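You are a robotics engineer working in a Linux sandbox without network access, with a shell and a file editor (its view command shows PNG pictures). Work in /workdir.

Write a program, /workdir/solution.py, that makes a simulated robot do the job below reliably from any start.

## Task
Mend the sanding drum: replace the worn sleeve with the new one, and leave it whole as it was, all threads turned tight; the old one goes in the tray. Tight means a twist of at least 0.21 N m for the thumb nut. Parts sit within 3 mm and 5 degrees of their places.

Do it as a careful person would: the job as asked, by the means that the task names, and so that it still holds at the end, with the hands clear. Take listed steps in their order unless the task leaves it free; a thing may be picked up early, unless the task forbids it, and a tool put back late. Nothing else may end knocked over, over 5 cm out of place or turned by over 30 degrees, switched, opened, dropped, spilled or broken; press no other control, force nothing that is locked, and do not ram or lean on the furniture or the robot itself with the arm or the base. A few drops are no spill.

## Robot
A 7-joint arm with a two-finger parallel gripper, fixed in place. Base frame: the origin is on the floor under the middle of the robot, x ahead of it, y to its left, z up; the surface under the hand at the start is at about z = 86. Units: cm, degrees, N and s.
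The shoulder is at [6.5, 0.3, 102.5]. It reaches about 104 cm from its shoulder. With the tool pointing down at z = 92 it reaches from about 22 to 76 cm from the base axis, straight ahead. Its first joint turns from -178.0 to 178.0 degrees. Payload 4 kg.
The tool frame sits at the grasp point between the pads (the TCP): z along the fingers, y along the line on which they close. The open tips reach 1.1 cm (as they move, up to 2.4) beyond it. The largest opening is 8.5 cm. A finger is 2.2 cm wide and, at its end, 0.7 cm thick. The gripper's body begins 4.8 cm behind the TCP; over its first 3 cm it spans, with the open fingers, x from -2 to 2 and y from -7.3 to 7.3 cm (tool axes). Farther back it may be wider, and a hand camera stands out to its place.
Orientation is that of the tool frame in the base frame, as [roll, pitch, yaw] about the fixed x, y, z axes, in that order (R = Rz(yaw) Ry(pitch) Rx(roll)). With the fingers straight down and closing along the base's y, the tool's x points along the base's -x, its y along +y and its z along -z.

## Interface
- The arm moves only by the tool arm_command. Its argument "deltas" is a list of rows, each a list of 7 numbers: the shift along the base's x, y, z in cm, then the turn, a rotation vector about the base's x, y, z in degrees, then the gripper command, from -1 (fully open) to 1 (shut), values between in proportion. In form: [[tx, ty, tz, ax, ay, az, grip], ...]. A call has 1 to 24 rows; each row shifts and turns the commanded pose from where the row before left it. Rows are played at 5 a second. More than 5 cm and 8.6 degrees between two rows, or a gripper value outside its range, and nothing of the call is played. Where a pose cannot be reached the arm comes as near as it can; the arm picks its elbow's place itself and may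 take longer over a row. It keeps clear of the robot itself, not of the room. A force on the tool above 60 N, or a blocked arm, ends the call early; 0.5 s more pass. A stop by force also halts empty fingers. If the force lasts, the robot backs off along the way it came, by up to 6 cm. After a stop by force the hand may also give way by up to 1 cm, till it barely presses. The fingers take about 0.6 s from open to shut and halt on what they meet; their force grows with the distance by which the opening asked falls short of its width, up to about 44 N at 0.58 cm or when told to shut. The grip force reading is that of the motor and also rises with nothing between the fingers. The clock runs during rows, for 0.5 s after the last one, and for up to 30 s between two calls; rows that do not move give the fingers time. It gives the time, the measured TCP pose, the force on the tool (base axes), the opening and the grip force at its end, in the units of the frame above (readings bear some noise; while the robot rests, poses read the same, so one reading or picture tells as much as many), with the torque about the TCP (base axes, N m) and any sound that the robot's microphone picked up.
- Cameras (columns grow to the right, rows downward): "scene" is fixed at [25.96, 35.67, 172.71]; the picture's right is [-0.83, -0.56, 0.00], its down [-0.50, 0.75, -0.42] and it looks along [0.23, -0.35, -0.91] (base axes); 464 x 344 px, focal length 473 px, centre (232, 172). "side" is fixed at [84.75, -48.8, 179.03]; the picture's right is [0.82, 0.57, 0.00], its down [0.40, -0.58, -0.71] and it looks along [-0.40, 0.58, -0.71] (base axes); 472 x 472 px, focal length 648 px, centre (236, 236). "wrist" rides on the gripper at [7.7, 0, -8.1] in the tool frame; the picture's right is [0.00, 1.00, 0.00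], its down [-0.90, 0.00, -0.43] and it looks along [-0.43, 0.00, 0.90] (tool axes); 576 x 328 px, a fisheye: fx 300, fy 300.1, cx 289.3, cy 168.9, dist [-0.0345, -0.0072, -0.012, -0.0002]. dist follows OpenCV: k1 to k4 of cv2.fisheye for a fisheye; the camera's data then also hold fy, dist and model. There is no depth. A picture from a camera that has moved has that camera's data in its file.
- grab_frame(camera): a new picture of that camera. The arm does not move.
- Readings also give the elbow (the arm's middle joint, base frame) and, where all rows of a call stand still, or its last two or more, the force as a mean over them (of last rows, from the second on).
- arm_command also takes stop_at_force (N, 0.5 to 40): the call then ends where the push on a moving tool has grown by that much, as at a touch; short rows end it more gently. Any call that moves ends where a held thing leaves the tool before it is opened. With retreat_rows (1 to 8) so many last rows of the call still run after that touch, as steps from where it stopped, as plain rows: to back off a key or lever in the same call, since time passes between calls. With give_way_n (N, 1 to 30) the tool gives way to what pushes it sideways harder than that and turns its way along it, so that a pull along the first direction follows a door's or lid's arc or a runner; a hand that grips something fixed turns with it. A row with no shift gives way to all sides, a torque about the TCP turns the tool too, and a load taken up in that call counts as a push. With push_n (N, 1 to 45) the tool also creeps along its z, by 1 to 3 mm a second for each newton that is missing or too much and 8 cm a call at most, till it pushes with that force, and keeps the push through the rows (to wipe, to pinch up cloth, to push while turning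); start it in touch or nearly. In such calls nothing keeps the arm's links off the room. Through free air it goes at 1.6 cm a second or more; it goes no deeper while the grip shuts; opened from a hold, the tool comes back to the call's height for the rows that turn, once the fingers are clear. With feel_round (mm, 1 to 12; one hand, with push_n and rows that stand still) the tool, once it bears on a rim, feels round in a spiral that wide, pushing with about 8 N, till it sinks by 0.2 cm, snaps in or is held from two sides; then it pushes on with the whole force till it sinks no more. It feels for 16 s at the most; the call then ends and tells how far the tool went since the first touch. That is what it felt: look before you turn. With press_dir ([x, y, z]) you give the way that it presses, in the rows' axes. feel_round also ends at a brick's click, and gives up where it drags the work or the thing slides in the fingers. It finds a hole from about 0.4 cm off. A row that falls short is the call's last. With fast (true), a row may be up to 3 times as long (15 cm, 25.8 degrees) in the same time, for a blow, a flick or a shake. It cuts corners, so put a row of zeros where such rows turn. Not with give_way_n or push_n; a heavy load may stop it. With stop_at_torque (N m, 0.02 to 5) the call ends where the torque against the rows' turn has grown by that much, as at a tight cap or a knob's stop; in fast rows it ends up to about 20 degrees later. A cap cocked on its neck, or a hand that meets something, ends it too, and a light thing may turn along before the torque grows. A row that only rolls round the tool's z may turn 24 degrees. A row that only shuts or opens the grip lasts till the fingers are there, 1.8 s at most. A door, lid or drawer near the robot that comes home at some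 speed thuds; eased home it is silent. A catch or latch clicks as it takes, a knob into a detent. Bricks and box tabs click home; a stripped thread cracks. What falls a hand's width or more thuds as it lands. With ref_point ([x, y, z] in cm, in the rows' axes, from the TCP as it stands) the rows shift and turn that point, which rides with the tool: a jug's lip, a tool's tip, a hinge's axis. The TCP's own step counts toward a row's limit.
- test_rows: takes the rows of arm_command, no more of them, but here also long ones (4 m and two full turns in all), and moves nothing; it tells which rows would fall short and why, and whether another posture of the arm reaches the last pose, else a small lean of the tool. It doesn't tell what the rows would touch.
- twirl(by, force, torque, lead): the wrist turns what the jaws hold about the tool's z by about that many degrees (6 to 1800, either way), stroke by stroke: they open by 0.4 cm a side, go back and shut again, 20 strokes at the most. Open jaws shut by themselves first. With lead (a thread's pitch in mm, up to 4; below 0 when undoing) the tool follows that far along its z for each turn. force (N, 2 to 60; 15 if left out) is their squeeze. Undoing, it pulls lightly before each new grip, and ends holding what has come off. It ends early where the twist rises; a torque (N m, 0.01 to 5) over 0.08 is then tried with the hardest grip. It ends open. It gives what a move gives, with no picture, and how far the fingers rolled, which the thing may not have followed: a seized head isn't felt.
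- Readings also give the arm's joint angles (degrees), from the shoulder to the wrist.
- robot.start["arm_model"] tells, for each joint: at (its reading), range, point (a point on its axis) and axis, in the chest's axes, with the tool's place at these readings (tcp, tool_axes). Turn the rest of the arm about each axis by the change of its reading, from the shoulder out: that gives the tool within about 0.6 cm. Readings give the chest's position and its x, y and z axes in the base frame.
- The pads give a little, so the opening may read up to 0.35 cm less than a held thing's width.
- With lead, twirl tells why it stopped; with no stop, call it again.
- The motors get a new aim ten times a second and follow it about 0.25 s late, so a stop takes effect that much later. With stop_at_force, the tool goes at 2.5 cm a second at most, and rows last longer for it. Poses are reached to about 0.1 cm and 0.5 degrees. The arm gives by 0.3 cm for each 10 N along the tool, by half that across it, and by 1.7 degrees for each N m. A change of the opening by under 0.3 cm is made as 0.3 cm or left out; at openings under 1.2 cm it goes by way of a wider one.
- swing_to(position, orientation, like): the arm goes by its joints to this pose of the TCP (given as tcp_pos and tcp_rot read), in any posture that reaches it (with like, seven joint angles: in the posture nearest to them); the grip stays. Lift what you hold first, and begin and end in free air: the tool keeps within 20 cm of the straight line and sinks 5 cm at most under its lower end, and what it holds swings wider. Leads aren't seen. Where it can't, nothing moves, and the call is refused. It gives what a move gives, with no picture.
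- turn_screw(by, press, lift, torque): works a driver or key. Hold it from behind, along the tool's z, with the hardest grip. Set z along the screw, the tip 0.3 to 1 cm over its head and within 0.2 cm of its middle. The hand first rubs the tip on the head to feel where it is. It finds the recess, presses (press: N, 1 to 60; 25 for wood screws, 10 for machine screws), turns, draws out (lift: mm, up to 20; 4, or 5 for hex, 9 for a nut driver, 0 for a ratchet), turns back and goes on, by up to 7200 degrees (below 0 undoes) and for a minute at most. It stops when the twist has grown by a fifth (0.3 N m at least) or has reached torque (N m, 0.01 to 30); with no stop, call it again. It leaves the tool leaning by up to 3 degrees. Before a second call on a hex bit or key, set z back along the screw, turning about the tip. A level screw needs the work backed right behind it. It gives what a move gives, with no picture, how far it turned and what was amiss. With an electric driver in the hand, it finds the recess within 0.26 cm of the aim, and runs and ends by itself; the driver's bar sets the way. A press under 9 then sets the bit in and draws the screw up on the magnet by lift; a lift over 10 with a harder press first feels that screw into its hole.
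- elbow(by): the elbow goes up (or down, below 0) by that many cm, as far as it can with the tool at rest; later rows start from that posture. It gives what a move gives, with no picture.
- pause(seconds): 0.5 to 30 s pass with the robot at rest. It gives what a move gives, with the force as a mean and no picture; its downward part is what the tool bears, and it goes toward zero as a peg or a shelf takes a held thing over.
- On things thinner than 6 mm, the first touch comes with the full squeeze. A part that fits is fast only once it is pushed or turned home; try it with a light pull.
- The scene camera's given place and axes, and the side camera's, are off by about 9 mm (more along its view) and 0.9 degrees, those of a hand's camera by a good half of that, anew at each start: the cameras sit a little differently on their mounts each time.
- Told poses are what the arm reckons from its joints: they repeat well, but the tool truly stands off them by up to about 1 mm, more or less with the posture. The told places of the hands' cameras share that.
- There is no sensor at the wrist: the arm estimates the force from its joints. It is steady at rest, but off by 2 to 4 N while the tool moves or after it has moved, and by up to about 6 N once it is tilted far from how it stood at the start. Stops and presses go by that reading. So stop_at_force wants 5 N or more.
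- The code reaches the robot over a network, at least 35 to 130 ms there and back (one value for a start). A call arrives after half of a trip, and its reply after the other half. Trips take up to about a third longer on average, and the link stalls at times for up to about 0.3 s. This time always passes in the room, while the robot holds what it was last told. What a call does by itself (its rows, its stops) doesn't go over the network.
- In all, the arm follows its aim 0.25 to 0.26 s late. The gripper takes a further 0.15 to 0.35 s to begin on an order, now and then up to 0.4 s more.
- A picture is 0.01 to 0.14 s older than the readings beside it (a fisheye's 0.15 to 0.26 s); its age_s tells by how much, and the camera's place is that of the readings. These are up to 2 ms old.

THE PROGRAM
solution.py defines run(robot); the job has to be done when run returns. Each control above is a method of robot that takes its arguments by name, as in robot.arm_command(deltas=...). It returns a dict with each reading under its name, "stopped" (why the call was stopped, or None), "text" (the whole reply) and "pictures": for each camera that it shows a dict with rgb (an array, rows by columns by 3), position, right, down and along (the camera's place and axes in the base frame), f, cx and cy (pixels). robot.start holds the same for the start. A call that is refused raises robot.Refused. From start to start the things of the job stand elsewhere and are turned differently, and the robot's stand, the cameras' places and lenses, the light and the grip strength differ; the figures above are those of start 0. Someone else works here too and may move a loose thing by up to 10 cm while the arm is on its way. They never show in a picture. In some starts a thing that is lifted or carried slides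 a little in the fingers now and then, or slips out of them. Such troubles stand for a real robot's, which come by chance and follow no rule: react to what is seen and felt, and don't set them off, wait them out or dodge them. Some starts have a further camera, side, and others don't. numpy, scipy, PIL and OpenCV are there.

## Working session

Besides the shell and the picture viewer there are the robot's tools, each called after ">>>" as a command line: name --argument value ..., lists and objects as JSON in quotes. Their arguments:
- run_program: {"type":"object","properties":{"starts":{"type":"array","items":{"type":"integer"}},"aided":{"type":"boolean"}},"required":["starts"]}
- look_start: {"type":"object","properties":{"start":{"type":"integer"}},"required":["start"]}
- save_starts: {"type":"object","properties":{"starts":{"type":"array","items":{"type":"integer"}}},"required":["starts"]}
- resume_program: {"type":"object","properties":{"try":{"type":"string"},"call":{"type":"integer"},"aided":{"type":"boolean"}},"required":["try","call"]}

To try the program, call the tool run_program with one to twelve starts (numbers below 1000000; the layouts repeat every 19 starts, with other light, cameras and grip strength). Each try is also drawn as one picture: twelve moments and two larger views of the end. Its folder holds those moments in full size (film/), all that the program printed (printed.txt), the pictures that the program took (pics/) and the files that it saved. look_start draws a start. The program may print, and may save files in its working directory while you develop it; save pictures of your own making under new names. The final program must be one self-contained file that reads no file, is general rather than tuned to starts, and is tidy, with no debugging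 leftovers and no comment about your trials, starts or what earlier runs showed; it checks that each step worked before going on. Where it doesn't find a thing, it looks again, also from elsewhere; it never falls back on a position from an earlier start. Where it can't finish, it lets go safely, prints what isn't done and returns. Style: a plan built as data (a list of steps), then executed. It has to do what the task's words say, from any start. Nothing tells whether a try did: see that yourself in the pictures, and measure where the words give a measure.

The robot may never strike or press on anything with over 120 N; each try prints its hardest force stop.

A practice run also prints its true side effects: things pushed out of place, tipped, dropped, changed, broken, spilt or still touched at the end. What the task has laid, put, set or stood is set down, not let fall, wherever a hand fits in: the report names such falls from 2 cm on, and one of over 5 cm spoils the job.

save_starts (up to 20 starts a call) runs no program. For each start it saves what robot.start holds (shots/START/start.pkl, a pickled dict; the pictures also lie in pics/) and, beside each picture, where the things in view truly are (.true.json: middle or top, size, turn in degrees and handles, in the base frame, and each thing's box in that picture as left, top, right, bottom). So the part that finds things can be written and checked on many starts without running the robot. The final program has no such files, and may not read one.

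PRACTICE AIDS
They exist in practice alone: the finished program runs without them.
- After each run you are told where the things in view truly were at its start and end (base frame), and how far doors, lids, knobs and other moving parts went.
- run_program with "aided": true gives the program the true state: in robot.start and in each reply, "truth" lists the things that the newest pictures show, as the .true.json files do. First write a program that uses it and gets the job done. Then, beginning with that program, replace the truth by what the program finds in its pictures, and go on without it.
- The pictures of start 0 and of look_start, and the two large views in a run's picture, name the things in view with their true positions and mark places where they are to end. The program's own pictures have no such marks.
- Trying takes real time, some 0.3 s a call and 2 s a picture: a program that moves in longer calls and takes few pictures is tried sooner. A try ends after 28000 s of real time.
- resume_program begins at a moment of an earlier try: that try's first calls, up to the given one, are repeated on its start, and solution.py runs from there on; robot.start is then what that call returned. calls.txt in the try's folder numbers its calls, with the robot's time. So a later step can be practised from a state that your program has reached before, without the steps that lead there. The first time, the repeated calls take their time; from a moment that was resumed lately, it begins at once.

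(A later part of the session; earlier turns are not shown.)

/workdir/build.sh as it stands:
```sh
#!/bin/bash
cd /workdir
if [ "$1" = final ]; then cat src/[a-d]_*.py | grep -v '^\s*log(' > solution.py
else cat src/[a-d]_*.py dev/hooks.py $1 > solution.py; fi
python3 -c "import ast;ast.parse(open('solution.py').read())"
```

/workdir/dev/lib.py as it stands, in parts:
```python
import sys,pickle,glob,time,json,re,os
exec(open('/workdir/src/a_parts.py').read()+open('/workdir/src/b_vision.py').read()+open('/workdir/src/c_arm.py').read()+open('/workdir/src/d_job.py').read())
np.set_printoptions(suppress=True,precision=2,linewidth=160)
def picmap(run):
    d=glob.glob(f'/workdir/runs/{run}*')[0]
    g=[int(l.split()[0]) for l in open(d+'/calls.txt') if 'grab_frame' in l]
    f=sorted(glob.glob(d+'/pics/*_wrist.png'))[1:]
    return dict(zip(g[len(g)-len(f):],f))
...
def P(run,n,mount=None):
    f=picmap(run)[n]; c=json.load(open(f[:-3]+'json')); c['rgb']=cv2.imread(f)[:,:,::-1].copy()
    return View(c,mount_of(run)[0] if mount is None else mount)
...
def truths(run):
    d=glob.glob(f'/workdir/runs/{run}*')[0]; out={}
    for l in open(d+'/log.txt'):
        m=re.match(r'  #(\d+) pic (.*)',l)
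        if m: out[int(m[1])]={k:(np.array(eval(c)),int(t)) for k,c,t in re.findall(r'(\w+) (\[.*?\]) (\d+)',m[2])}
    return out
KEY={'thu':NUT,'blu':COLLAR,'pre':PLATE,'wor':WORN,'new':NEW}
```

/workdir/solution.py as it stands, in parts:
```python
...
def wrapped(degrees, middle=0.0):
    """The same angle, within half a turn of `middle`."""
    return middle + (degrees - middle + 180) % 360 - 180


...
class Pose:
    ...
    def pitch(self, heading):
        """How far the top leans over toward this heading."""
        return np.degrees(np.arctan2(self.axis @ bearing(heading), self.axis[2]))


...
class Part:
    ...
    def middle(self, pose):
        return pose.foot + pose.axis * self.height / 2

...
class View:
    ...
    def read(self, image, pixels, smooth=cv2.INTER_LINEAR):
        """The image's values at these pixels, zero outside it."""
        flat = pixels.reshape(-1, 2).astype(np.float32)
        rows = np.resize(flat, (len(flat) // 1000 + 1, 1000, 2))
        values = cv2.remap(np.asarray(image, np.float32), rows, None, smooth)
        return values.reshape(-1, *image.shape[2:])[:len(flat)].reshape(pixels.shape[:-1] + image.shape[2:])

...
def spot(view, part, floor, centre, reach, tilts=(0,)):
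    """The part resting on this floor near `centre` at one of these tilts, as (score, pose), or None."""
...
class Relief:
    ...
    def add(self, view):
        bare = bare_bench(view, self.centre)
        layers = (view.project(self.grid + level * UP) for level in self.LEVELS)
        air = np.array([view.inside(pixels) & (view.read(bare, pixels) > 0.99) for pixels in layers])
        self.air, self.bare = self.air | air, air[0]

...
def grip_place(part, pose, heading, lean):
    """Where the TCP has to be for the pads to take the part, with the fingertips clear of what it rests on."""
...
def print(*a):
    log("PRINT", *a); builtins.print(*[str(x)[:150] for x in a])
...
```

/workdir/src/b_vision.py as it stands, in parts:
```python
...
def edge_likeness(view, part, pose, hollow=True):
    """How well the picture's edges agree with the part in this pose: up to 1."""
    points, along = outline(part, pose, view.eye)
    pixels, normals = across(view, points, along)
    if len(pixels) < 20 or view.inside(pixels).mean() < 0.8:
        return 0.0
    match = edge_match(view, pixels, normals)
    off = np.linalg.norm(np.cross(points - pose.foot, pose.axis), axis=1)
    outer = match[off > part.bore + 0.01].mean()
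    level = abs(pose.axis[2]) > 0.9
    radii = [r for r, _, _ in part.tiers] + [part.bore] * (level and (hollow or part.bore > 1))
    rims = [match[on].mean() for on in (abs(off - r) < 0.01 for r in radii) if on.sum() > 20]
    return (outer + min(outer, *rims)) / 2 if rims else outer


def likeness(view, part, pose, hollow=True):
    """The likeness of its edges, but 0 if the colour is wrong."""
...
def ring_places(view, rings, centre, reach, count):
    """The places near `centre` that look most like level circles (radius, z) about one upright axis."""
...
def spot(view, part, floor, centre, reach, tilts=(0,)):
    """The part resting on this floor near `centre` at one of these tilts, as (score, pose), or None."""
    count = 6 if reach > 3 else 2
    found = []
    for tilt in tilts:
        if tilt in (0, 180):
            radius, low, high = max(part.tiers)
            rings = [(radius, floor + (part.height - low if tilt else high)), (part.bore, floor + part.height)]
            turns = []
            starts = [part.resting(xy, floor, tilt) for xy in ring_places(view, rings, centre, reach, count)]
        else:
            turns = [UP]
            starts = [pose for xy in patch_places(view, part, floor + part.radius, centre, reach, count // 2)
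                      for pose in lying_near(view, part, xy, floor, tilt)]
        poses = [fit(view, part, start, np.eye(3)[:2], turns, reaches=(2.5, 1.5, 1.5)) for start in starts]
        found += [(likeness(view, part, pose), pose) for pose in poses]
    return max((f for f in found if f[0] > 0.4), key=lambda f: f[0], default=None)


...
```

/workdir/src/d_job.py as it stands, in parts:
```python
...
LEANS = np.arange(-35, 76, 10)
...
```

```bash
        fan = [(52, 15), (42, 15), (62, 15), (55, 40), (55, -10), (42, 45), (42, -20), (66, 35), (66, -10),
               (55, 70), (55, -45)]
        return [(self.arm.shoulder + radius * bearing(azimuth))[:2] for radius, azimuth in fan]

    def on_drum(self, part):
        pose = self.poses.get(part)
        return pose is not None and apart(pose.foot, self.axis) < 0.6 and pose.foot[2] > BLOCK_TOP + 0.5

    def heights(self, without=None):
        """A map of how high things stand, with the known ones entered as they are."""
        heights, grid = self.relief.heights(), self.relief.grid
        loose = {part: pose for part, pose in self.poses.items() if part not in self.lost and not self.on_drum(part)}
        heights[(apart(grid, self.axis) < 7.5) & (heights > BLOCK_TOP)] = BLOCK_TOP
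        for part, pose in loose.items():
            under = apart(grid, part.middle(pose)) < part.radius + 0.8
            heights[under] = np.minimum(heights[under], round(part.lowest(pose), 1))
        if self.tray:
            depth = self.tray.depth(grid)
            heights[(depth > -2.5) & (heights > BENCH) | (depth > -0.3)] = TRAY_RIM
            heights[depth > 0.7] = TRAY_FLOOR
        for part, pose in loose.items():
            if part is not without:
                middle = part.middle(pose)
                heights[apart(grid, middle) < part.radius + 0.3] = 2 * middle[2] - part.lowest(pose)
        heights[apart(grid, self.axis) < PLATE.radius + 0.2] = DRUM_TOP + 0.4
        heights[apart(grid, self.axis) < NUT.radius + 0.2] = NUT.seat + NUT.height
        return heights

    def room(self, heights, points):
        """The least height of these points above anything that stands on the bench."""
        cells = np.round((points[:, :2] - self.relief.grid[0, 0, :2]) / Relief.STEP).astype(int)
        under = heights[tuple(np.clip(cells, 0, len(heights) - 1).T)]
        return np.min(np.where(under > TRAY_FLOOR, points[:, 2] - under, 9))

    def roomiest(self, part, gap, options):
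        """Of options (cost, place, heading, lean, ...), the one that is best for its room round the hand."""
        arm = self.arm
        near = self.heights(without=part)
        wide = ndimage.maximum_filter(near, 5)
        shape = hand_shape(gap)
        best, most = None, -np.inf
        for cost, *option in options:
            place, heading, lean = option[:3]
            turn = attitude(heading, lean).as_matrix()
            if arm.reaches(place, turn[:, 2]) and arm.reaches(np.array([*place[:2], TRAVEL]), turn[:, 2]):
                points = place + shape @ turn.T
                room = self.room(near, points)
                score = (4 * min(room, 0.4) + 0.5 * np.clip(self.room(wide, points), -2, 0.4) - cost
                         - 0.002 * abs(heading - arm.azimuth(place)) - 0.002 * abs(heading - arm.heading))
                if room > -0.8 and score > most:
                    best, most = option, score
        if best is None:
            raise Trouble(f"there is no room for the hand at the {part.name}")
        return best

    def best_grip(self, part, pose):
        """The tool's place, heading and lean for taking the part, and the pose in which that grip reads it."""
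        ahead = self.arm.azimuth(pose.foot)
        options = []
        for way in part.readings(pose):
            headings = ahead + HEADINGS
            if 20 < way.tilt < 160:
                along = np.degrees(np.arctan2(way.axis[1], way.axis[0]))
                headings = np.clip(wrapped(along + np.array([0, 180]), ahead), ahead - 168, ahead + 168)
            for heading in headings:
                for lean in (0, 8, 16, 24, 32) if way.tilt < 20 else LEANS[:-1]:
                    later = wrapped(lean + way.pitch(heading), 20)
                    cost = 0.04 * lean if way.tilt < 20 else (
                        0.01 * (abs(lean) + abs(later)) + 0.08 * abs(later - np.clip(later, LEANS[0], LEANS[-1])))
                    options.append((cost, grip_place(part, way, heading, lean), heading, lean, way))
        return self.roomiest(part, part.width_in(pose) + PLAY, options)

    # -- finding things

    def find_drum(self):
        """Finds the thumb nut, then views it all round to fix both the drum's axis and the camera's mounting."""
        arm = self.arm
        arm.swing(*self.vantage(self.sweep()[0]))
        arm.fingers(OPEN)
        for xy in self.sweep():
            far = self.overview(xy)
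            seen = spot(far, NUT, NUT.seat, xy, 26)
            if seen:
                above = self.overview(seen[1].foot)
                seen = spot(above, NUT, NUT.seat, seen[1].foot, 4)
            if seen and seen[0] > 0.55:
                break
        else:
            raise Trouble("the drum is not in sight")
        guess = seen[1].foot
        heading = arm.azimuth(guess)
        views, poses = [], []
        for turn, clear, aside in [(0, 6.5, 0), (-90, 6.5, 0), (-90, 3.8, 0), (0, 3.8, -4), (0, 3.8, 4),
                                   (90, 3.8, 0), (90, 6.5, 0), (0, 3.8, 0)]:
            arm.go(guess + (NUT.height + clear) * UP + aside * bearing(heading + 90), heading + turn)
            view = arm.look()
            seen = spot(view, NUT, NUT.seat, guess, 2.5)
            if seen:
                views.append(view)
                poses.append(seen[1])
        if len(views) < 6:
            raise Trouble("the thumb nut was not made out from close by")
        mount, axis, misfit = calibrate(views, poses)
        if misfit > 0.04:
            raise Trouble("the views of the thumb nut do not agree")
        arm.mount, self.axis, self.relief = mount, axis, Relief(axis)
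        for view in [far, above, *views]:
            view.remount(mount)
            self.relief.add(view)
        self.poses = {part: upright(axis, part.seat) for part in (NUT, COLLAR, PLATE, WORN)}

    def survey(self):
        """Finds the tray and the new sleeve, and learns what stands round the drum."""
        sideways = bearing(self.arm.azimuth(self.axis) + 90)[:2]
        for index, xy in enumerate([self.axis - 13 * sideways, self.axis + 15 * sideways, *self.sweep()]):
            view = self.overview(xy)
            self.tray = spot_tray(view, xy, 26) or self.tray
            sleeve = spot(view, NEW, BENCH, xy, 28)
            if sleeve:
                self.poses[NEW] = sleeve[1]
            if index and self.tray and NEW in self.poses:
                return
        raise Trouble("the tray or the new sleeve is not in sight")

    def find_tray(self):
        """Ends with a view of the tray from above."""
        for xy in [self.tray.middle, *self.sweep()]:
            tray = spot_tray(self.overview(xy), xy, 24)
            if tray and apart(tray.middle, xy) > 4:
                tray = spot_tray(self.overview(tray.middle), tray.middle, 12)
            if tray:
                self.tray = tray
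                return
        raise Trouble("the tray is not in sight")

    def sight(self, view, part, xy, reach):
        """The loose part's likeliest pose near xy, whatever it rests on and however it lies; or None."""
        floor = TRAY_FLOOR if self.tray.depth(xy) > 0 else BENCH
        found = [spot(view, part, floor, xy, reach, part.rests)]
        for ledge, radius in ((BLOCK_TOP, 6.5), (DRUM_TOP + 0.4, 3)):
            if part.radius < 2 and apart(xy, self.axis) < reach + radius:
                seen = spot(view, part, ledge, *((xy, reach) if reach < radius else (self.axis, radius)), part.rests)
                if seen and 2 < apart(part.middle(seen[1]), self.axis) < radius:
                    found.append(seen)
        score, pose = max(filter(None, found), key=lambda f: f[0], default=(0, None))
        log("sight", part.name, reach, score, pose and (part.middle(pose), round(pose.tilt), round(np.degrees(np.arctan2(*pose.axis[1::-1])))))
        return pose

    def look_on_drum(self, part):
        """The part's pose if it is on the drum, at any height; else None. Ends with the hand above the drum."""
        self.over_drum()
        view = self.arm.look()
        poses = [upright(self.axis, z) for z in np.arange(part.seat - 0.3, SPINDLE_TOP + 0.1, 0.1)]
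        scores = [likeness(view, part, pose, hollow=False) for pose in poses]
        z = fit(view, part, poses[np.argmax(scores)], [UP], reaches=(1.5, 1.5)).foot[2]
        log("on drum", part.name, max(scores), z - part.seat)
        if max(scores) < 0.38:
            return None
        return upright(self.axis, part.seat if z - part.seat < (0.5 if part.bore > 1 else 0.2) else z)

    def close_look(self, part, guess):
        """Goes above where the part would be gripped, and gives its pose if it is seen there; else None."""
        for _ in range(3):
            xy = part.middle(guess)
            self.poses[part] = guess
            self.lost.discard(part)
            place, heading, lean, _ = self.best_grip(part, upright(xy, part.lowest(guess)))
            self.travel(place + 6 * UP, heading, lean)
            view = self.arm.look()
            guess = self.sight(view, part, xy, 1.5) or self.sight(view, part, xy, 12)
            if guess is None or apart(part.middle(guess), xy) < 1:
                break
        return guess

    def locate(self, part):
        """Looks for a part where it was last seen, then all round. Ends with the open hand above it."""
        last = self.poses[part]
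        self.arm.fingers(part.width + PLAY)

        def looks():
            if self.on_drum(part) or part in self.lost and apart(last.foot, self.axis) < 3:
                yield self.look_on_drum(part)
            elif part not in self.lost:
                yield self.close_look(part, last)
            for xy in [last.foot, *self.sweep()]:
                self.lost.add(part)
                guess = self.sight(self.overview(xy, 32), part, xy, 22)
                yield guess and self.close_look(part, guess)
            yield self.look_on_drum(part)

        pose = next(filter(None, looks()), None)
        self.poses[part] = pose or last
        if pose is None:
            self.lost.add(part)
            raise Trouble(f"the {part.name} is not in sight")
        self.lost.discard(part)
        return pose

    # -- holding things

    def carried(self):
        """The held part's pose as it was last measured in the hand."""
        arm = self.arm
        return Pose(arm.place + arm.turn.apply(self.in_hand.foot), arm.turn.apply(self.in_hand.axis))

    def carry(self, part, pose):
        back = self.arm.turn.inv()
        self.held, self.in_hand = part, Pose(back.apply(pose.foot - self.arm.place), back.apply(pose.axis))
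        self.poses.pop(part, None)

    def upright_lean(self):
        """The lean of the hand at which the held part stands upright."""
        return wrapped(self.arm.lean + self.carried().pitch(self.arm.heading), 20)

    def pinch(self, part, width):
        arm = self.arm
        arm.fingers(width - part.squeeze)
        if abs(arm.gap - width) > 0.35 or not arm.grips:
            arm.fingers(width + PLAY)
            raise Trouble(f"the fingers did not close on the {part.name}")

    def close_on(self, part, pose):
        """Grips the part, which the fingers stand round, and notes how it sits between them."""
        arm = self.arm
        self.pinch(part, part.width_in(pose))
        sideways = arm.turn.apply([0, 1, 0])
        pose = Pose(pose.foot - ((pose.foot - arm.place) @ sideways) * sideways,
                    unit(pose.axis - (pose.axis @ sideways) * sideways))
        self.carry(part, fit(arm.look(), part, pose, np.eye(3)[:2]))

    def check_hold(self):
        """Measures the held part anew, since it may have slid, and gives its pose."""
        arm, part, pose = self.arm, self.held, self.carried()
        if not arm.grips:
            raise Trouble(f"the {part.name} has slipped out of the fingers")
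        view = arm.look()
        ahead, sideways, _ = arm.turn.as_matrix().T

        def score(candidate):
            return edge_likeness(view, part, candidate)

        kept = fit(view, part, pose, [ahead, sideways], reaches=(2.5, 1.5))
        starts = [Pose(pose.foot - drop * UP + shift * ahead, pose.axis)
                  for drop in np.arange(-0.4, 2, 0.2) for shift in (-0.4, -0.2, 0, 0.2, 0.4)]
        slid = max((fit(view, part, start, np.eye(3), [sideways]) for start in (pose, max(starts, key=score))), key=score)
        steady = np.linalg.norm(kept.foot - pose.foot) < 0.2 and score(kept) > score(slid) - 0.15
        found = kept if steady else slid
        log("hold", part.name, "steady" if steady else "SLID", score(kept), arm.turn.inv().apply(kept.foot - pose.foot), "free", score(slid), arm.turn.inv().apply(slid.foot - pose.foot), slid.pitch(arm.heading), "foot", found.foot)
        if score(found) > 0.3:
            self.carry(part, found)
        return self.carried()

    def held_squarely(self):
        """Whether the hold is good for working at the spindle; the nut has to turn with the wrist."""
        lean = self.upright_lean()
        if self.held is NUT and (abs(lean) > 4 or abs(self.in_hand.foot[0]) > 0.25):
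            return False
        return -4 <= lean < 40 and abs(self.arm.gap - self.held.width) < 0.4

    def let_go(self):
        part, pose = self.held, self.carried()
        self.arm.fingers(part.width_in(pose) + PLAY)
        self.poses[part], self.held = pose, None

    def take_stock(self):
        """After trouble: notes a part that has left the hand as lost, and lets go of what is fast on the drum."""
        if self.held and not self.arm.grips:
            self.poses[self.held] = self.carried()
            self.lost.add(self.held)
            self.held = None
        elif self.arm.grips and not self.held:
            self.arm.fingers(min(self.arm.gap + PLAY, OPEN))

    # -- taking things

    def reach_round(self, part, pose):
        """Brings the open fingers down round a part that is on the drum."""
        arm = self.arm
        above = pose.foot[2] + part.height + tip_reach(part.width) + 0.5
        arm.go_exactly(np.array([*self.axis, max(above, SPINDLE_TOP + 2.8)]), arm.azimuth(self.axis), 0)
        if arm.lower(grip_place(part, pose, 0, 0)[2], pace=0.4):
            raise Trouble(f"the fingers do not get round the {part.name}")

    def grip_nut(self, foot, turned):
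        """Takes a new grip on the nut, whose foot is at this height, with the wrist turned that far."""
        arm = self.arm
        arm.fingers(NUT.width + 1.1)
        stopped = arm.roll(arm.azimuth(self.axis) + turned, grip_place(NUT, upright(self.axis, foot), 0, 0))
        if stopped:
            raise Trouble(f"the hand does not turn ({stopped})")
        self.pinch(NUT, NUT.width)

    def stroke(self, sense, pull=0.0, **options):
        """Turns the gripped nut, off the spindle (sense 1) or onto it (-1), following its thread."""
        arm = self.arm
        return arm.roll(arm.azimuth(self.axis) + sense * STROKE / 2, arm.aim[0] + (sense * LEAD + pull) * UP, **options)

    def comes_free(self):
        """Pulls lightly at the gripped nut, and gives whether it came along."""
        arm = self.arm
        start = arm.place
        arm.move(arm.aim[0] + 1.2 * UP, pace=0.25, stop_at_force=10)
        return arm.place[2] > start[2] + 0.4

    def unscrew(self, pose):
        arm, foot = self.arm, pose.foot[2]
        self.reach_round(NUT, pose)
        for _ in range(STROKES):
            self.grip_nut(foot, -STROKE / 2)
            self.stroke(1, pull=0.15)
            foot = min(foot + LEAD, THREAD_START)
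            if foot > THREAD_START - 0.15 and self.comes_free():
                self.carry(NUT, upright(arm.place, arm.place[2] - NUT.tips - tip_reach(NUT.width)))
                arm.rise(arm.place[2] + 1, pace=0.5)
                return
        raise Trouble("the thumb nut does not come off")

    def pull_off(self, part, pose):
        """Draws a part up off the spindle, with a little turning where it drags."""
        arm = self.arm
        self.reach_round(part, pose)
        self.close_on(part, pose)
        free, heading = arm.aim[0] + (SPINDLE_TOP + 0.8 - pose.foot[2]) * UP, arm.heading
        for turn in (0, 12, -12, 12, -12, 12):
            stopped = arm.move(free, heading + turn, pace=0.4, stop_at_force=20)
            if not stopped or not arm.grips:
                return
        arm.lower(grip_place(part, pose, 0, 0)[2], force=10)
        self.let_go()
        raise Trouble(f"the {part.name} did not come off the spindle")

    def pick_up(self, part, pose):
        arm = self.arm
        place, heading, lean, pose = self.best_grip(part, pose)
        log("grip", place, heading, lean, pose.tilt)
        arm.fingers(part.width_in(pose) + PLAY)
        self.travel(place + 6 * UP, heading, lean)
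        if arm.lower(place[2], pace=0.4):
            raise Trouble(f"the fingers do not get round the {part.name}")
        if pose.tilt < 20:
            seen = spot(arm.look(), part, pose.foot[2], pose.foot, 1.0)
            if not seen or apart(seen[1].foot, pose.foot) > 0.4:
                raise Trouble(f"the {part.name} is no longer where it was")
            pose = seen[1]
        self.close_on(part, pose)
        arm.rise(arm.place[2] + 1.5, pace=0.7)

    def take(self, part):
        """Gets the part squarely into the hand, from wherever it is; a fallen part is stood up first."""
        for _ in range(5):
            if self.held is None:
                pose = self.locate(part)
                if not self.on_drum(part):
                    self.pick_up(part, pose)
                elif part is NUT:
                    self.unscrew(pose)
                else:
                    self.pull_off(part, pose)
            self.check_hold()
            if self.held_squarely():
                return
            self.set_down(self.free_spots(part))
        raise Trouble(f"the {part.name} does not come to lie squarely in the hand")

    # -- putting things down

    def free_spots(self, part):
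        """Bare stretches of bench with room for the part, as (cost, place)."""
        grid = self.relief.grid
        clear = ndimage.distance_transform_edt(self.relief.bare & (self.heights() <= BENCH)) * Relief.STEP
        to_drum, to_arm = apart(grid, self.axis), apart(grid, self.arm.shoulder)

        def costs(radius):
            cost = 0.12 * abs(to_drum - 12) + 0.25 * np.maximum(abs(to_arm - 48) - 8, 0) - np.minimum(clear - radius, 4.5)
            return np.where((clear > radius + 1) & (to_drum > 9), cost, np.inf)

        def cheapest(cost):
            return grid[np.unravel_index(cost.argmin(), cost.shape)]

        if part is not PLATE and self.on_drum(PLATE) and self.on_drum(WORN):
            kept_for_plate = cheapest(np.where(to_arm < 61, costs(PLATE.radius), np.inf))
            clear = np.minimum(clear, apart(grid, kept_for_plate) - PLATE.radius)
        cost, spots = costs(part.radius), []
        while np.isfinite(cost.min()) and len(spots) < 40:
            spots.append((cost.min(), cheapest(cost)))
            cost[apart(grid, spots[-1][1]) < 2.5] = np.inf
        return spots

    def standing_place(self, spot, heading, lean):
        """The TCP's place when the held part, or else the hand, touches the floor at `spot`; and the part's gap."""
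        turn = attitude(heading, lean)
        pose = Pose(turn.apply(self.in_hand.foot), turn.apply(self.in_hand.axis))
        shape = hand_shape(self.arm.gap)
        hand = np.min(turn.apply(shape)[:, 2] - 0.5 * (shape[:, 2] < 0))
        part = self.held.lowest(pose)
        return spot - [*self.held.middle(pose)[:2], min(part, hand)], max(part - hand, 0)

    def set_down(self, spots):
        """Stands the held part on the best of these spots, by touch, as upright as the hand can lean."""
        arm, part = self.arm, self.held
        needed = self.upright_lean()
        leans = [needed] if -4 <= needed < 40 else sorted(LEANS, key=lambda lean: abs(lean - needed))[:3]
        options = []
        for lean in leans:
            offset, gap = self.standing_place(np.zeros(3), 0, lean)
            for cost, spot in spots if gap < 1.5 else []:
                for heading in arm.azimuth(spot) + HEADINGS:
                    place = spot + Rotation.from_euler("z", heading, degrees=True).apply(offset)
                    options.append((cost + 0.15 * abs(lean - needed) + gap, place, heading, lean, spot))
        place, heading, lean, spot = self.roomiest(part, arm.gap + PLAY, options)
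        log("spot", spot, heading, lean, needed)
        self.travel(place + 4 * UP, heading, lean)
        self.check_hold()
        if len(leans) == 1:
            lean = np.clip(self.upright_lean(), lean - 10, lean + 10)
        place, _ = self.standing_place(spot, heading, lean)
        arm.go(place + UP, heading, lean, pace=1.0)
        if not arm.lower(place[2] - 1, force=6, pace=0.25) or arm.place[2] > place[2] + 0.7:
            raise Trouble(f"the {part.name} did not come to rest")
        self.let_go()
        self.poses[part] = upright(part.middle(self.poses[part]), spot[2])
        arm.rise(arm.place[2] + 6, pace=1.0)

    def set_aside(self, part):
        if self.held is None:
            self.overview(self.axis - 2 * bearing(self.arm.azimuth(self.axis))[:2])
        self.take(part)
        self.set_down(self.free_spots(part))
        self.locate(part)

    def in_tray(self, part):
        self.find_tray()
        if self.held or self.on_drum(part):
            return False
        seen = spot(self.arm.view, part, TRAY_FLOOR, self.tray.middle, 4, part.rests)
        log("in tray", seen and seen[0])
        if seen and self.tray.depth(part.middle(seen[1])) > part.radius - 0.5:
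            self.poses[part] = seen[1]
            self.lost.discard(part)
            return True
        return False

    def put_in_tray(self, part):
        if not self.in_tray(part):
            self.take(part)
            self.set_down([(0, np.array([*self.tray.middle, TRAY_FLOOR]))])
            if not self.in_tray(part):
                raise Trouble(f"the {part.name} is not in the tray")

    # -- putting it together

    def hold_over_spindle(self, heading, z):
        """Holds the part upright over the spindle with its foot at z."""
        arm = self.arm
        lean = self.upright_lean()
        if abs(lean - arm.lean) < 2:
            lean = arm.lean
        arm.go_exactly(np.array([*self.axis, z]) - attitude(heading, lean).apply(self.in_hand.foot), heading, lean)

    def thread_on(self, part, heading):
        """Lowers the held part onto the spindle till it bears."""
        arm = self.arm
        mouth = DRUM_TOP if part.bore > 1 else SPINDLE_TOP
        self.travel(np.array([*self.axis, TRAVEL]), heading, arm.lean)
        self.check_hold()
        for feel in (False, False, True, True):
            for _ in range(3):
                if not self.held_squarely():
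                    raise Trouble(f"the {part.name} has turned in the fingers")
                self.hold_over_spindle(heading, mouth + 0.7)
                pose = self.check_hold()
                if apart(pose.foot, self.axis) < 0.09 and abs(pose.pitch(heading)) < 2.5:
                    break
            hang = self.carried().foot[2] - arm.place[2]
            arm.lower(part.seat - 0.5 - hang, force=7, pace=0.25)
            log("threaded", part.name, arm.place[2] + hang)
            if feel and arm.place[2] + hang > mouth - 0.18:
                arm.play([[0] * 6] * 3, push_n=8, feel_round=3, press_dir=[0, 0, -1])
                arm.lower(part.seat - 0.5 - hang, force=7, pace=0.25)
                log("felt", arm.place[2] + hang)
            if arm.place[2] + hang < mouth - (0.18 if part is NUT else 0.8):
                return
            pose = self.check_hold()
            ray = unit(pose.foot - arm.view.eye)
            self.carry(part, Pose(pose.foot + ray * (mouth - pose.foot[2]) / ray[2], pose.axis))
            log("borne", self.carried().foot)
            arm.rise(arm.place[2] + 0.8, pace=0.5)
        raise Trouble(f"the {part.name} does not go onto the spindle")

    def put_on(self, part):
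        arm = self.arm
        self.take(part)
        self.thread_on(part, arm.azimuth(self.axis))
        if self.carried().foot[2] > part.seat + 0.2:
            arm.lower(arm.place[2] + part.seat - 0.5 - self.carried().foot[2], force=18, pace=0.2)
        self.let_go()
        pose = self.look_on_drum(part)
        if pose is None or pose.foot[2] > part.seat:
            raise Trouble(f"the {part.name} is not seated")
        self.poses[part] = pose

    def start_nut(self):
        """Sets the nut on the spindle and gives it its first turn."""
        self.take(NUT)
        self.thread_on(NUT, self.arm.azimuth(self.axis) + STROKE / 2)
        self.stroke(-1, push_n=6)
        if self.comes_free():
            raise Trouble("the thread of the thumb nut has not caught")
        self.let_go()
        self.poses[NUT] = upright(self.axis, THREAD_START - LEAD)

    def run_down(self, foot):
        """Spins the nut down its thread till the twist rises or it must have come home."""
        for _ in range(STROKES):
            self.grip_nut(max(foot, NUT.seat), STROKE / 2)
            foot -= LEAD
            if self.stroke(-1, stop_at_torque=TWIST) or foot < NUT.seat - 4 * LEAD:
                break
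        self.arm.fingers(NUT.width + PLAY)

    def resists(self):
        """Turns the seated nut slowly with a new grip, and gives whether the twist rose as it should."""
        arm = self.arm
        self.grip_nut(NUT.seat, 30)
        stopped = arm.roll(arm.azimuth(self.axis) - 30, step=3, stop_at_torque=TWIST)
        arm.fingers(NUT.width + PLAY)
        return "torque" in (stopped or "")

    def tighten(self):
        """Turns the nut till it is seen on its seat and twice running is felt to be tight."""
        for _ in range(4):
            pose = self.look_on_drum(NUT)
            if pose is None:
                self.start_nut()
                continue
            self.poses[NUT] = pose
            self.reach_round(NUT, pose)
            if pose.foot[2] == NUT.seat and self.resists() and self.resists():
                return
            self.run_down(pose.foot[2])
        raise Trouble("the thumb nut is not screwed home")

    # -- ending

    def stand_clear(self):
        self.overview(self.axis)

    def put_down_here(self):
        if self.held:
            self.arm.lower(BENCH, force=6)
            self.let_go()

    def park(self):
        if self.held:
            self.set_down(self.free_spots(self.held))

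    def lift_hand(self):
        self.arm.rise(TRAVEL)


# The plan: what each step is to bring about, the method that does it, and the part it is done to.
PLAN = [
    ("find the drum", Job.find_drum),
    ("find the tray and the new sleeve", Job.survey),
    ("take off the thumb nut", Job.set_aside, NUT),
    ("take off the blue collar", Job.set_aside, COLLAR),
    ("take off the pressure plate", Job.set_aside, PLATE),
    ("put the worn sleeve in the tray", Job.put_in_tray, WORN),
    ("put on the new sleeve", Job.put_on, NEW),
    ("put back the pressure plate", Job.put_on, PLATE),
    ("put back the blue collar", Job.put_on, COLLAR),
    ("start the thumb nut on its thread", Job.start_nut),
    ("turn the thumb nut tight", Job.tighten),
    ("see that the worn sleeve is still in the tray", Job.put_in_tray, WORN),
    ("stand clear", Job.stand_clear),
]
# What is done instead of the rest of the plan when a step cannot be finished.
RETREAT = [
    ("set down what is held", Job.park),
    ("let go where it is borne", Job.put_down_here),
    ("lift the hand clear", Job.lift_hand),
]
ATTEMPTS = 6


def attempt(job, robot, aim, step, *parts):
    """Tries a step till it works; gives whether it did."""
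    for _ in range(ATTEMPTS):
        try:
            job.take_stock()
            step(job, *parts)
            return True
        except (Trouble, robot.Refused) as trouble:
            print(f"{aim}: {trouble}")
    return False


def run(robot):
    job = Job(robot)
    for index, step in enumerate(PLAN):
        if not attempt(job, robot, *step):
            for last_step in RETREAT:
                attempt(job, robot, *last_step)
            print("Not done: " + "; ".join(aim for aim, *_ in PLAN[index:]))
            return
    print("The drum is mended.")
E
python3 - <<'E'
s=open('/workdir/dev/hooks.py').read()
s=s.replace('"screw_on", "tighten", "inspect",','"start_nut", "tighten",').replace("PLAN = [(a, _m.get(s, s), p) for a, s, p in PLAN]","PLAN = [(a, _m.get(s, s), *p) for a, s, *p in PLAN]")
s=s.replace('''(f" y{t['yaw']:.0f}" if t['name'][0]=='t' else "")''','''(f" y{t['yaw']:.0f}" if t['name'][0]=='t' or t['tilt']>20 else "")''')
s=s.replace('''s.n += 1''','''s.n += 1
            if s.t > LIMIT: raise SystemError("dev time limit")''').replace("s.n = 0","s.n = 0; s.t = 0").replace('''            elif "tcp_pos" in rep:
''','''            elif "tcp_pos" in rep:
                s.t = rep["t"]
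''').replace("_f = None\n","_f = None\nLIMIT = 1100\n",1)
s=s.replace('''extra[0].replace''','''("OOR " if "out of reach" in rep["text"] else "") + extra[0].replace''')
open('/workdir/dev/hooks.py','w').write(s)
E
sed -i "s/^l=.*/l=[l for l in open(glob.glob(f'\/workdir\/runs\/{sys.argv[1]}*')[0]+'\/log.txt') if l.startswith('mount')][0]/" dev/mk.py; ./build.sh && python3 -m pyflakes solution.py; python3 -V
```

```text
Python 3.13.15
python3.13: No module named pyflakes
```

```bash
cd /workdir && python3 - <<'E'
s=open('src/d_job.py').read()
old=s[s.index("                    later = wrapped(lean + way.pitch(heading), 20)"):s.index("                    options.append((cost, grip_place(part, way")]
new='''                    needed = wrapped(lean + way.pitch(heading), 20)
                    release = np.clip(needed, LEANS[0], LEANS[-1])
                    cost = 0.04 * lean if way.tilt < 20 else (lean ** 2 + release ** 2) / 5000 + 0.08 * abs(needed - release)
'''
open('src/d_job.py','w').write(s.replace(old,new))
E
./build.sh && cat > dev/names.py <<'E'
import ast,builtins,sys
t=ast.parse(open('/workdir/solution.py').read())
d=set(dir(builtins))
for n in ast.walk(t):
    if isinstance(n,(ast.FunctionDef,ast.ClassDef)): d.add(n.name)
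    elif isinstance(n,ast.Name) and isinstance(n.ctx,ast.Store): d.add(n.id)
    elif isinstance(n,ast.arg): d.add(n.arg)
    elif isinstance(n,ast.alias): d.add((n.asname or n.name).split('.')[0])
    elif isinstance(n,ast.ExceptHandler) and n.name: d.add(n.name)
u={n.id for n in ast.walk(t) if isinstance(n,ast.Name) and isinstance(n.ctx,ast.Load)}
print("undefined",u-d)
at={n.attr for n in ast.walk(t) if isinstance(n,ast.Attribute)}
print("unused",[n.name for n in ast.walk(t) if isinstance(n,ast.FunctionDef) and n.name not in u|at and not n.name.startswith('__')],[x.id for n in t.body if isinstance(n,ast.Assign) for x in ast.walk(n.targets[0]) if isinstance(x,ast.Name) and x.id not in u])
E
python3 dev/names.py; cd dev; cat > t6.py <<'E'
from lib import *
def log(*a): print(*a)
for run,n,k in [('013_start8',136,'blu'),('013_start8',136,'thu'),('013_start8',136,'new'),('013_start6',127,'blu'),('013_start7',255,'wor'),('013_start5',252,'thu')]:
    v=P(run,n); T=truths(run)[n][k]; part=KEY[k]; t=time.time()
    for tl in part.rests:
        r=spot(v,part,round(T[0][2]-part.height/2,1),T[0][:2]+[3,2],12,(tl,))
        print(run,k,tl,T,r and (round(r[0],2),part.middle(r[1])),round(time.time()-t,2))
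E
python3 t6.py
```

```text
undefined set()
unused [] []
013_start8 blu 0 (array([58.8,  7. , 86.5]), 0) (np.float64(0.88), array([59.07,  6.93, 86.55])) 0.33Traceback (most recent call last):
  File "/workdir/dev/t6.py", line 6, in <module>
    r=spot(v,part,round(T[0][2]-part.height/2,1),T[0][:2]+[3,2],12,(tl,))
  File "<string>", line 415, in spot
  File "<string>", line 343, in likeness
  File "<string>", line 328, in edge_likeness
TypeError: can't multiply sequence by non-int of type 'numpy.bool'
```

```bash
cd /workdir && python3 - <<'E'
s=open('src/b_vision.py').read()
s=s.replace('''    level = abs(pose.axis[2]) > 0.9
    radii = [r for r, _, _ in part.tiers] + [part.bore] * (level and (hollow or part.bore > 1))
''','''    radii = [r for r, _, _ in part.tiers]
    if abs(pose.axis[2]) > 0.9 and (hollow or part.bore > 1):
        radii.append(part.bore)
''')
open('src/b_vision.py','w').write(s)
E
./build.sh; cd dev; python3 t6.py
```

```text
013_start8 blu 0 (array([58.8,  7. , 86.5]), 0) (np.float64(0.88), array([59.07,  6.93, 86.55])) 0.3
013_start8 blu 90 (array([58.8,  7. , 86.5]), 0) (np.float64(0.43), array([57.51, -1.62, 87.1 ])) 0.86
013_start8 thu 0 (array([69.4,  1.5, 86.9]), 0) (np.float64(0.96), array([69.74,  1.41, 86.95])) 0.37
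013_start8 thu 44 (array([69.4,  1.5, 86.9]), 0) (np.float64(0.86), array([69.99,  0.84, 87.31])) 1.34
013_start8 thu 90 (array([69.4,  1.5, 86.9]), 0) None 2.39
013_start8 thu 180 (array([69.4,  1.5, 86.9]), 0) None 2.72
013_start8 new 0 (array([72.9, 23.9, 88.5]), 0) (np.float64(0.87), array([73.19, 23.85, 88.5 ])) 0.41
013_start8 new 90 (array([72.9, 23.9, 88.5]), 0) (np.float64(0.49), array([73.35, 24.42, 88.74])) 0.63
013_start6 blu 0 (array([63.1, -1.7, 89.3]), 0) (np.float64(0.95), array([63.17, -1.68, 89.35])) 0.32
013_start6 blu 90 (array([63.1, -1.7, 89.3]), 0) None 0.5
013_start7 wor 0 (array([51. , 22.8, 88.9]), 0) (np.float64(0.87), array([51.02, 22.73, 88.9 ])) 0.37
013_start7 wor 90 (array([51. , 22.8, 88.9]), 0) (np.float64(0.56), array([51.01, 23.34, 89.14])) 0.97
013_start5 thu 0 (array([58.4, -6.1, 86.9]), 0) None 0.36
013_start5 thu 44 (array([58.4, -6.1, 86.9]), 0) None 0.37
013_start5 thu 90 (array([58.4, -6.1, 86.9]), 0) None 0.38
013_start5 thu 180 (array([58.4, -6.1, 86.9]), 0) None 0.74
```

```bash
cd /workdir/dev; cat > t7.py <<'E'
from lib import *
v=P('013_start5',252); T=truths('013_start5')[252]['thu']; print(T, v.eye)
rings=[(1.57,87.9),(0.42,87.9)]
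print(ring_places(v,rings,T[0][:2]+[3,2],12,6), ring_places(v,rings,T[0][:2],1.5,2))
print(len(picmap('013_start5')), len(glob.glob('../runs/013_start5/pics/*wrist.png')))
E
python3 t7.py; grep -c " pic" ../runs/013_start5/log.txt; ls ../runs/013_start5/pics | head -5;  ls ../runs/013_start5/pics | tail -3
```

```text
(array([58.4, -6.1, 86.9]), 0) [77.14 -9.19 98.91]
[array([68.9, -8.5]), array([71.6,  4. ]), array([61.5, -7.4]), array([62.5, -1. ]), array([62.4, -2. ]), array([ 72.2, -10.2])] []
86 87
90
000_scene.json
000_scene.png
000_side.json
000_side.png
000_wrist.json
966_wrist.png
970_wrist.json
970_wrist.png
```

```bash
cd /workdir && sed -i "s|f=sorted(glob.glob(d+'/pics/\*_wrist.png'))\[1:\]|f=sorted(glob.glob(d+'/pics/*_wrist.png'),key=lambda p:int(os.path.basename(p).split('_')[0]))[1:]|" dev/lib.py && (cd dev; python3 t6.py | tail -4) && python3 - <<'E'
s=open('src/b_vision.py').read()
s=s.replace("found += [(likeness(view, part, pose), pose) for pose in poses]","found += [(likeness(view, part, pose) - (0.04 if turns else 0), pose) for pose in poses]")
open('src/b_vision.py','w').write(s)
E
./build.sh
```

```text
013_start5 thu 0 (array([58.4, -6.1, 86.9]), 0) (np.float64(0.92), array([58.33, -6.14, 86.95])) 0.35
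013_start5 thu 44 (array([58.4, -6.1, 86.9]), 0) (np.float64(0.46), array([58.11, -6.71, 87.31])) 1.3
013_start5 thu 90 (array([58.4, -6.1, 86.9]), 0) (np.float64(0.47), array([58.24, -6.43, 87.57])) 2.31
013_start5 thu 180 (array([58.4, -6.1, 86.9]), 0) None 2.66
```

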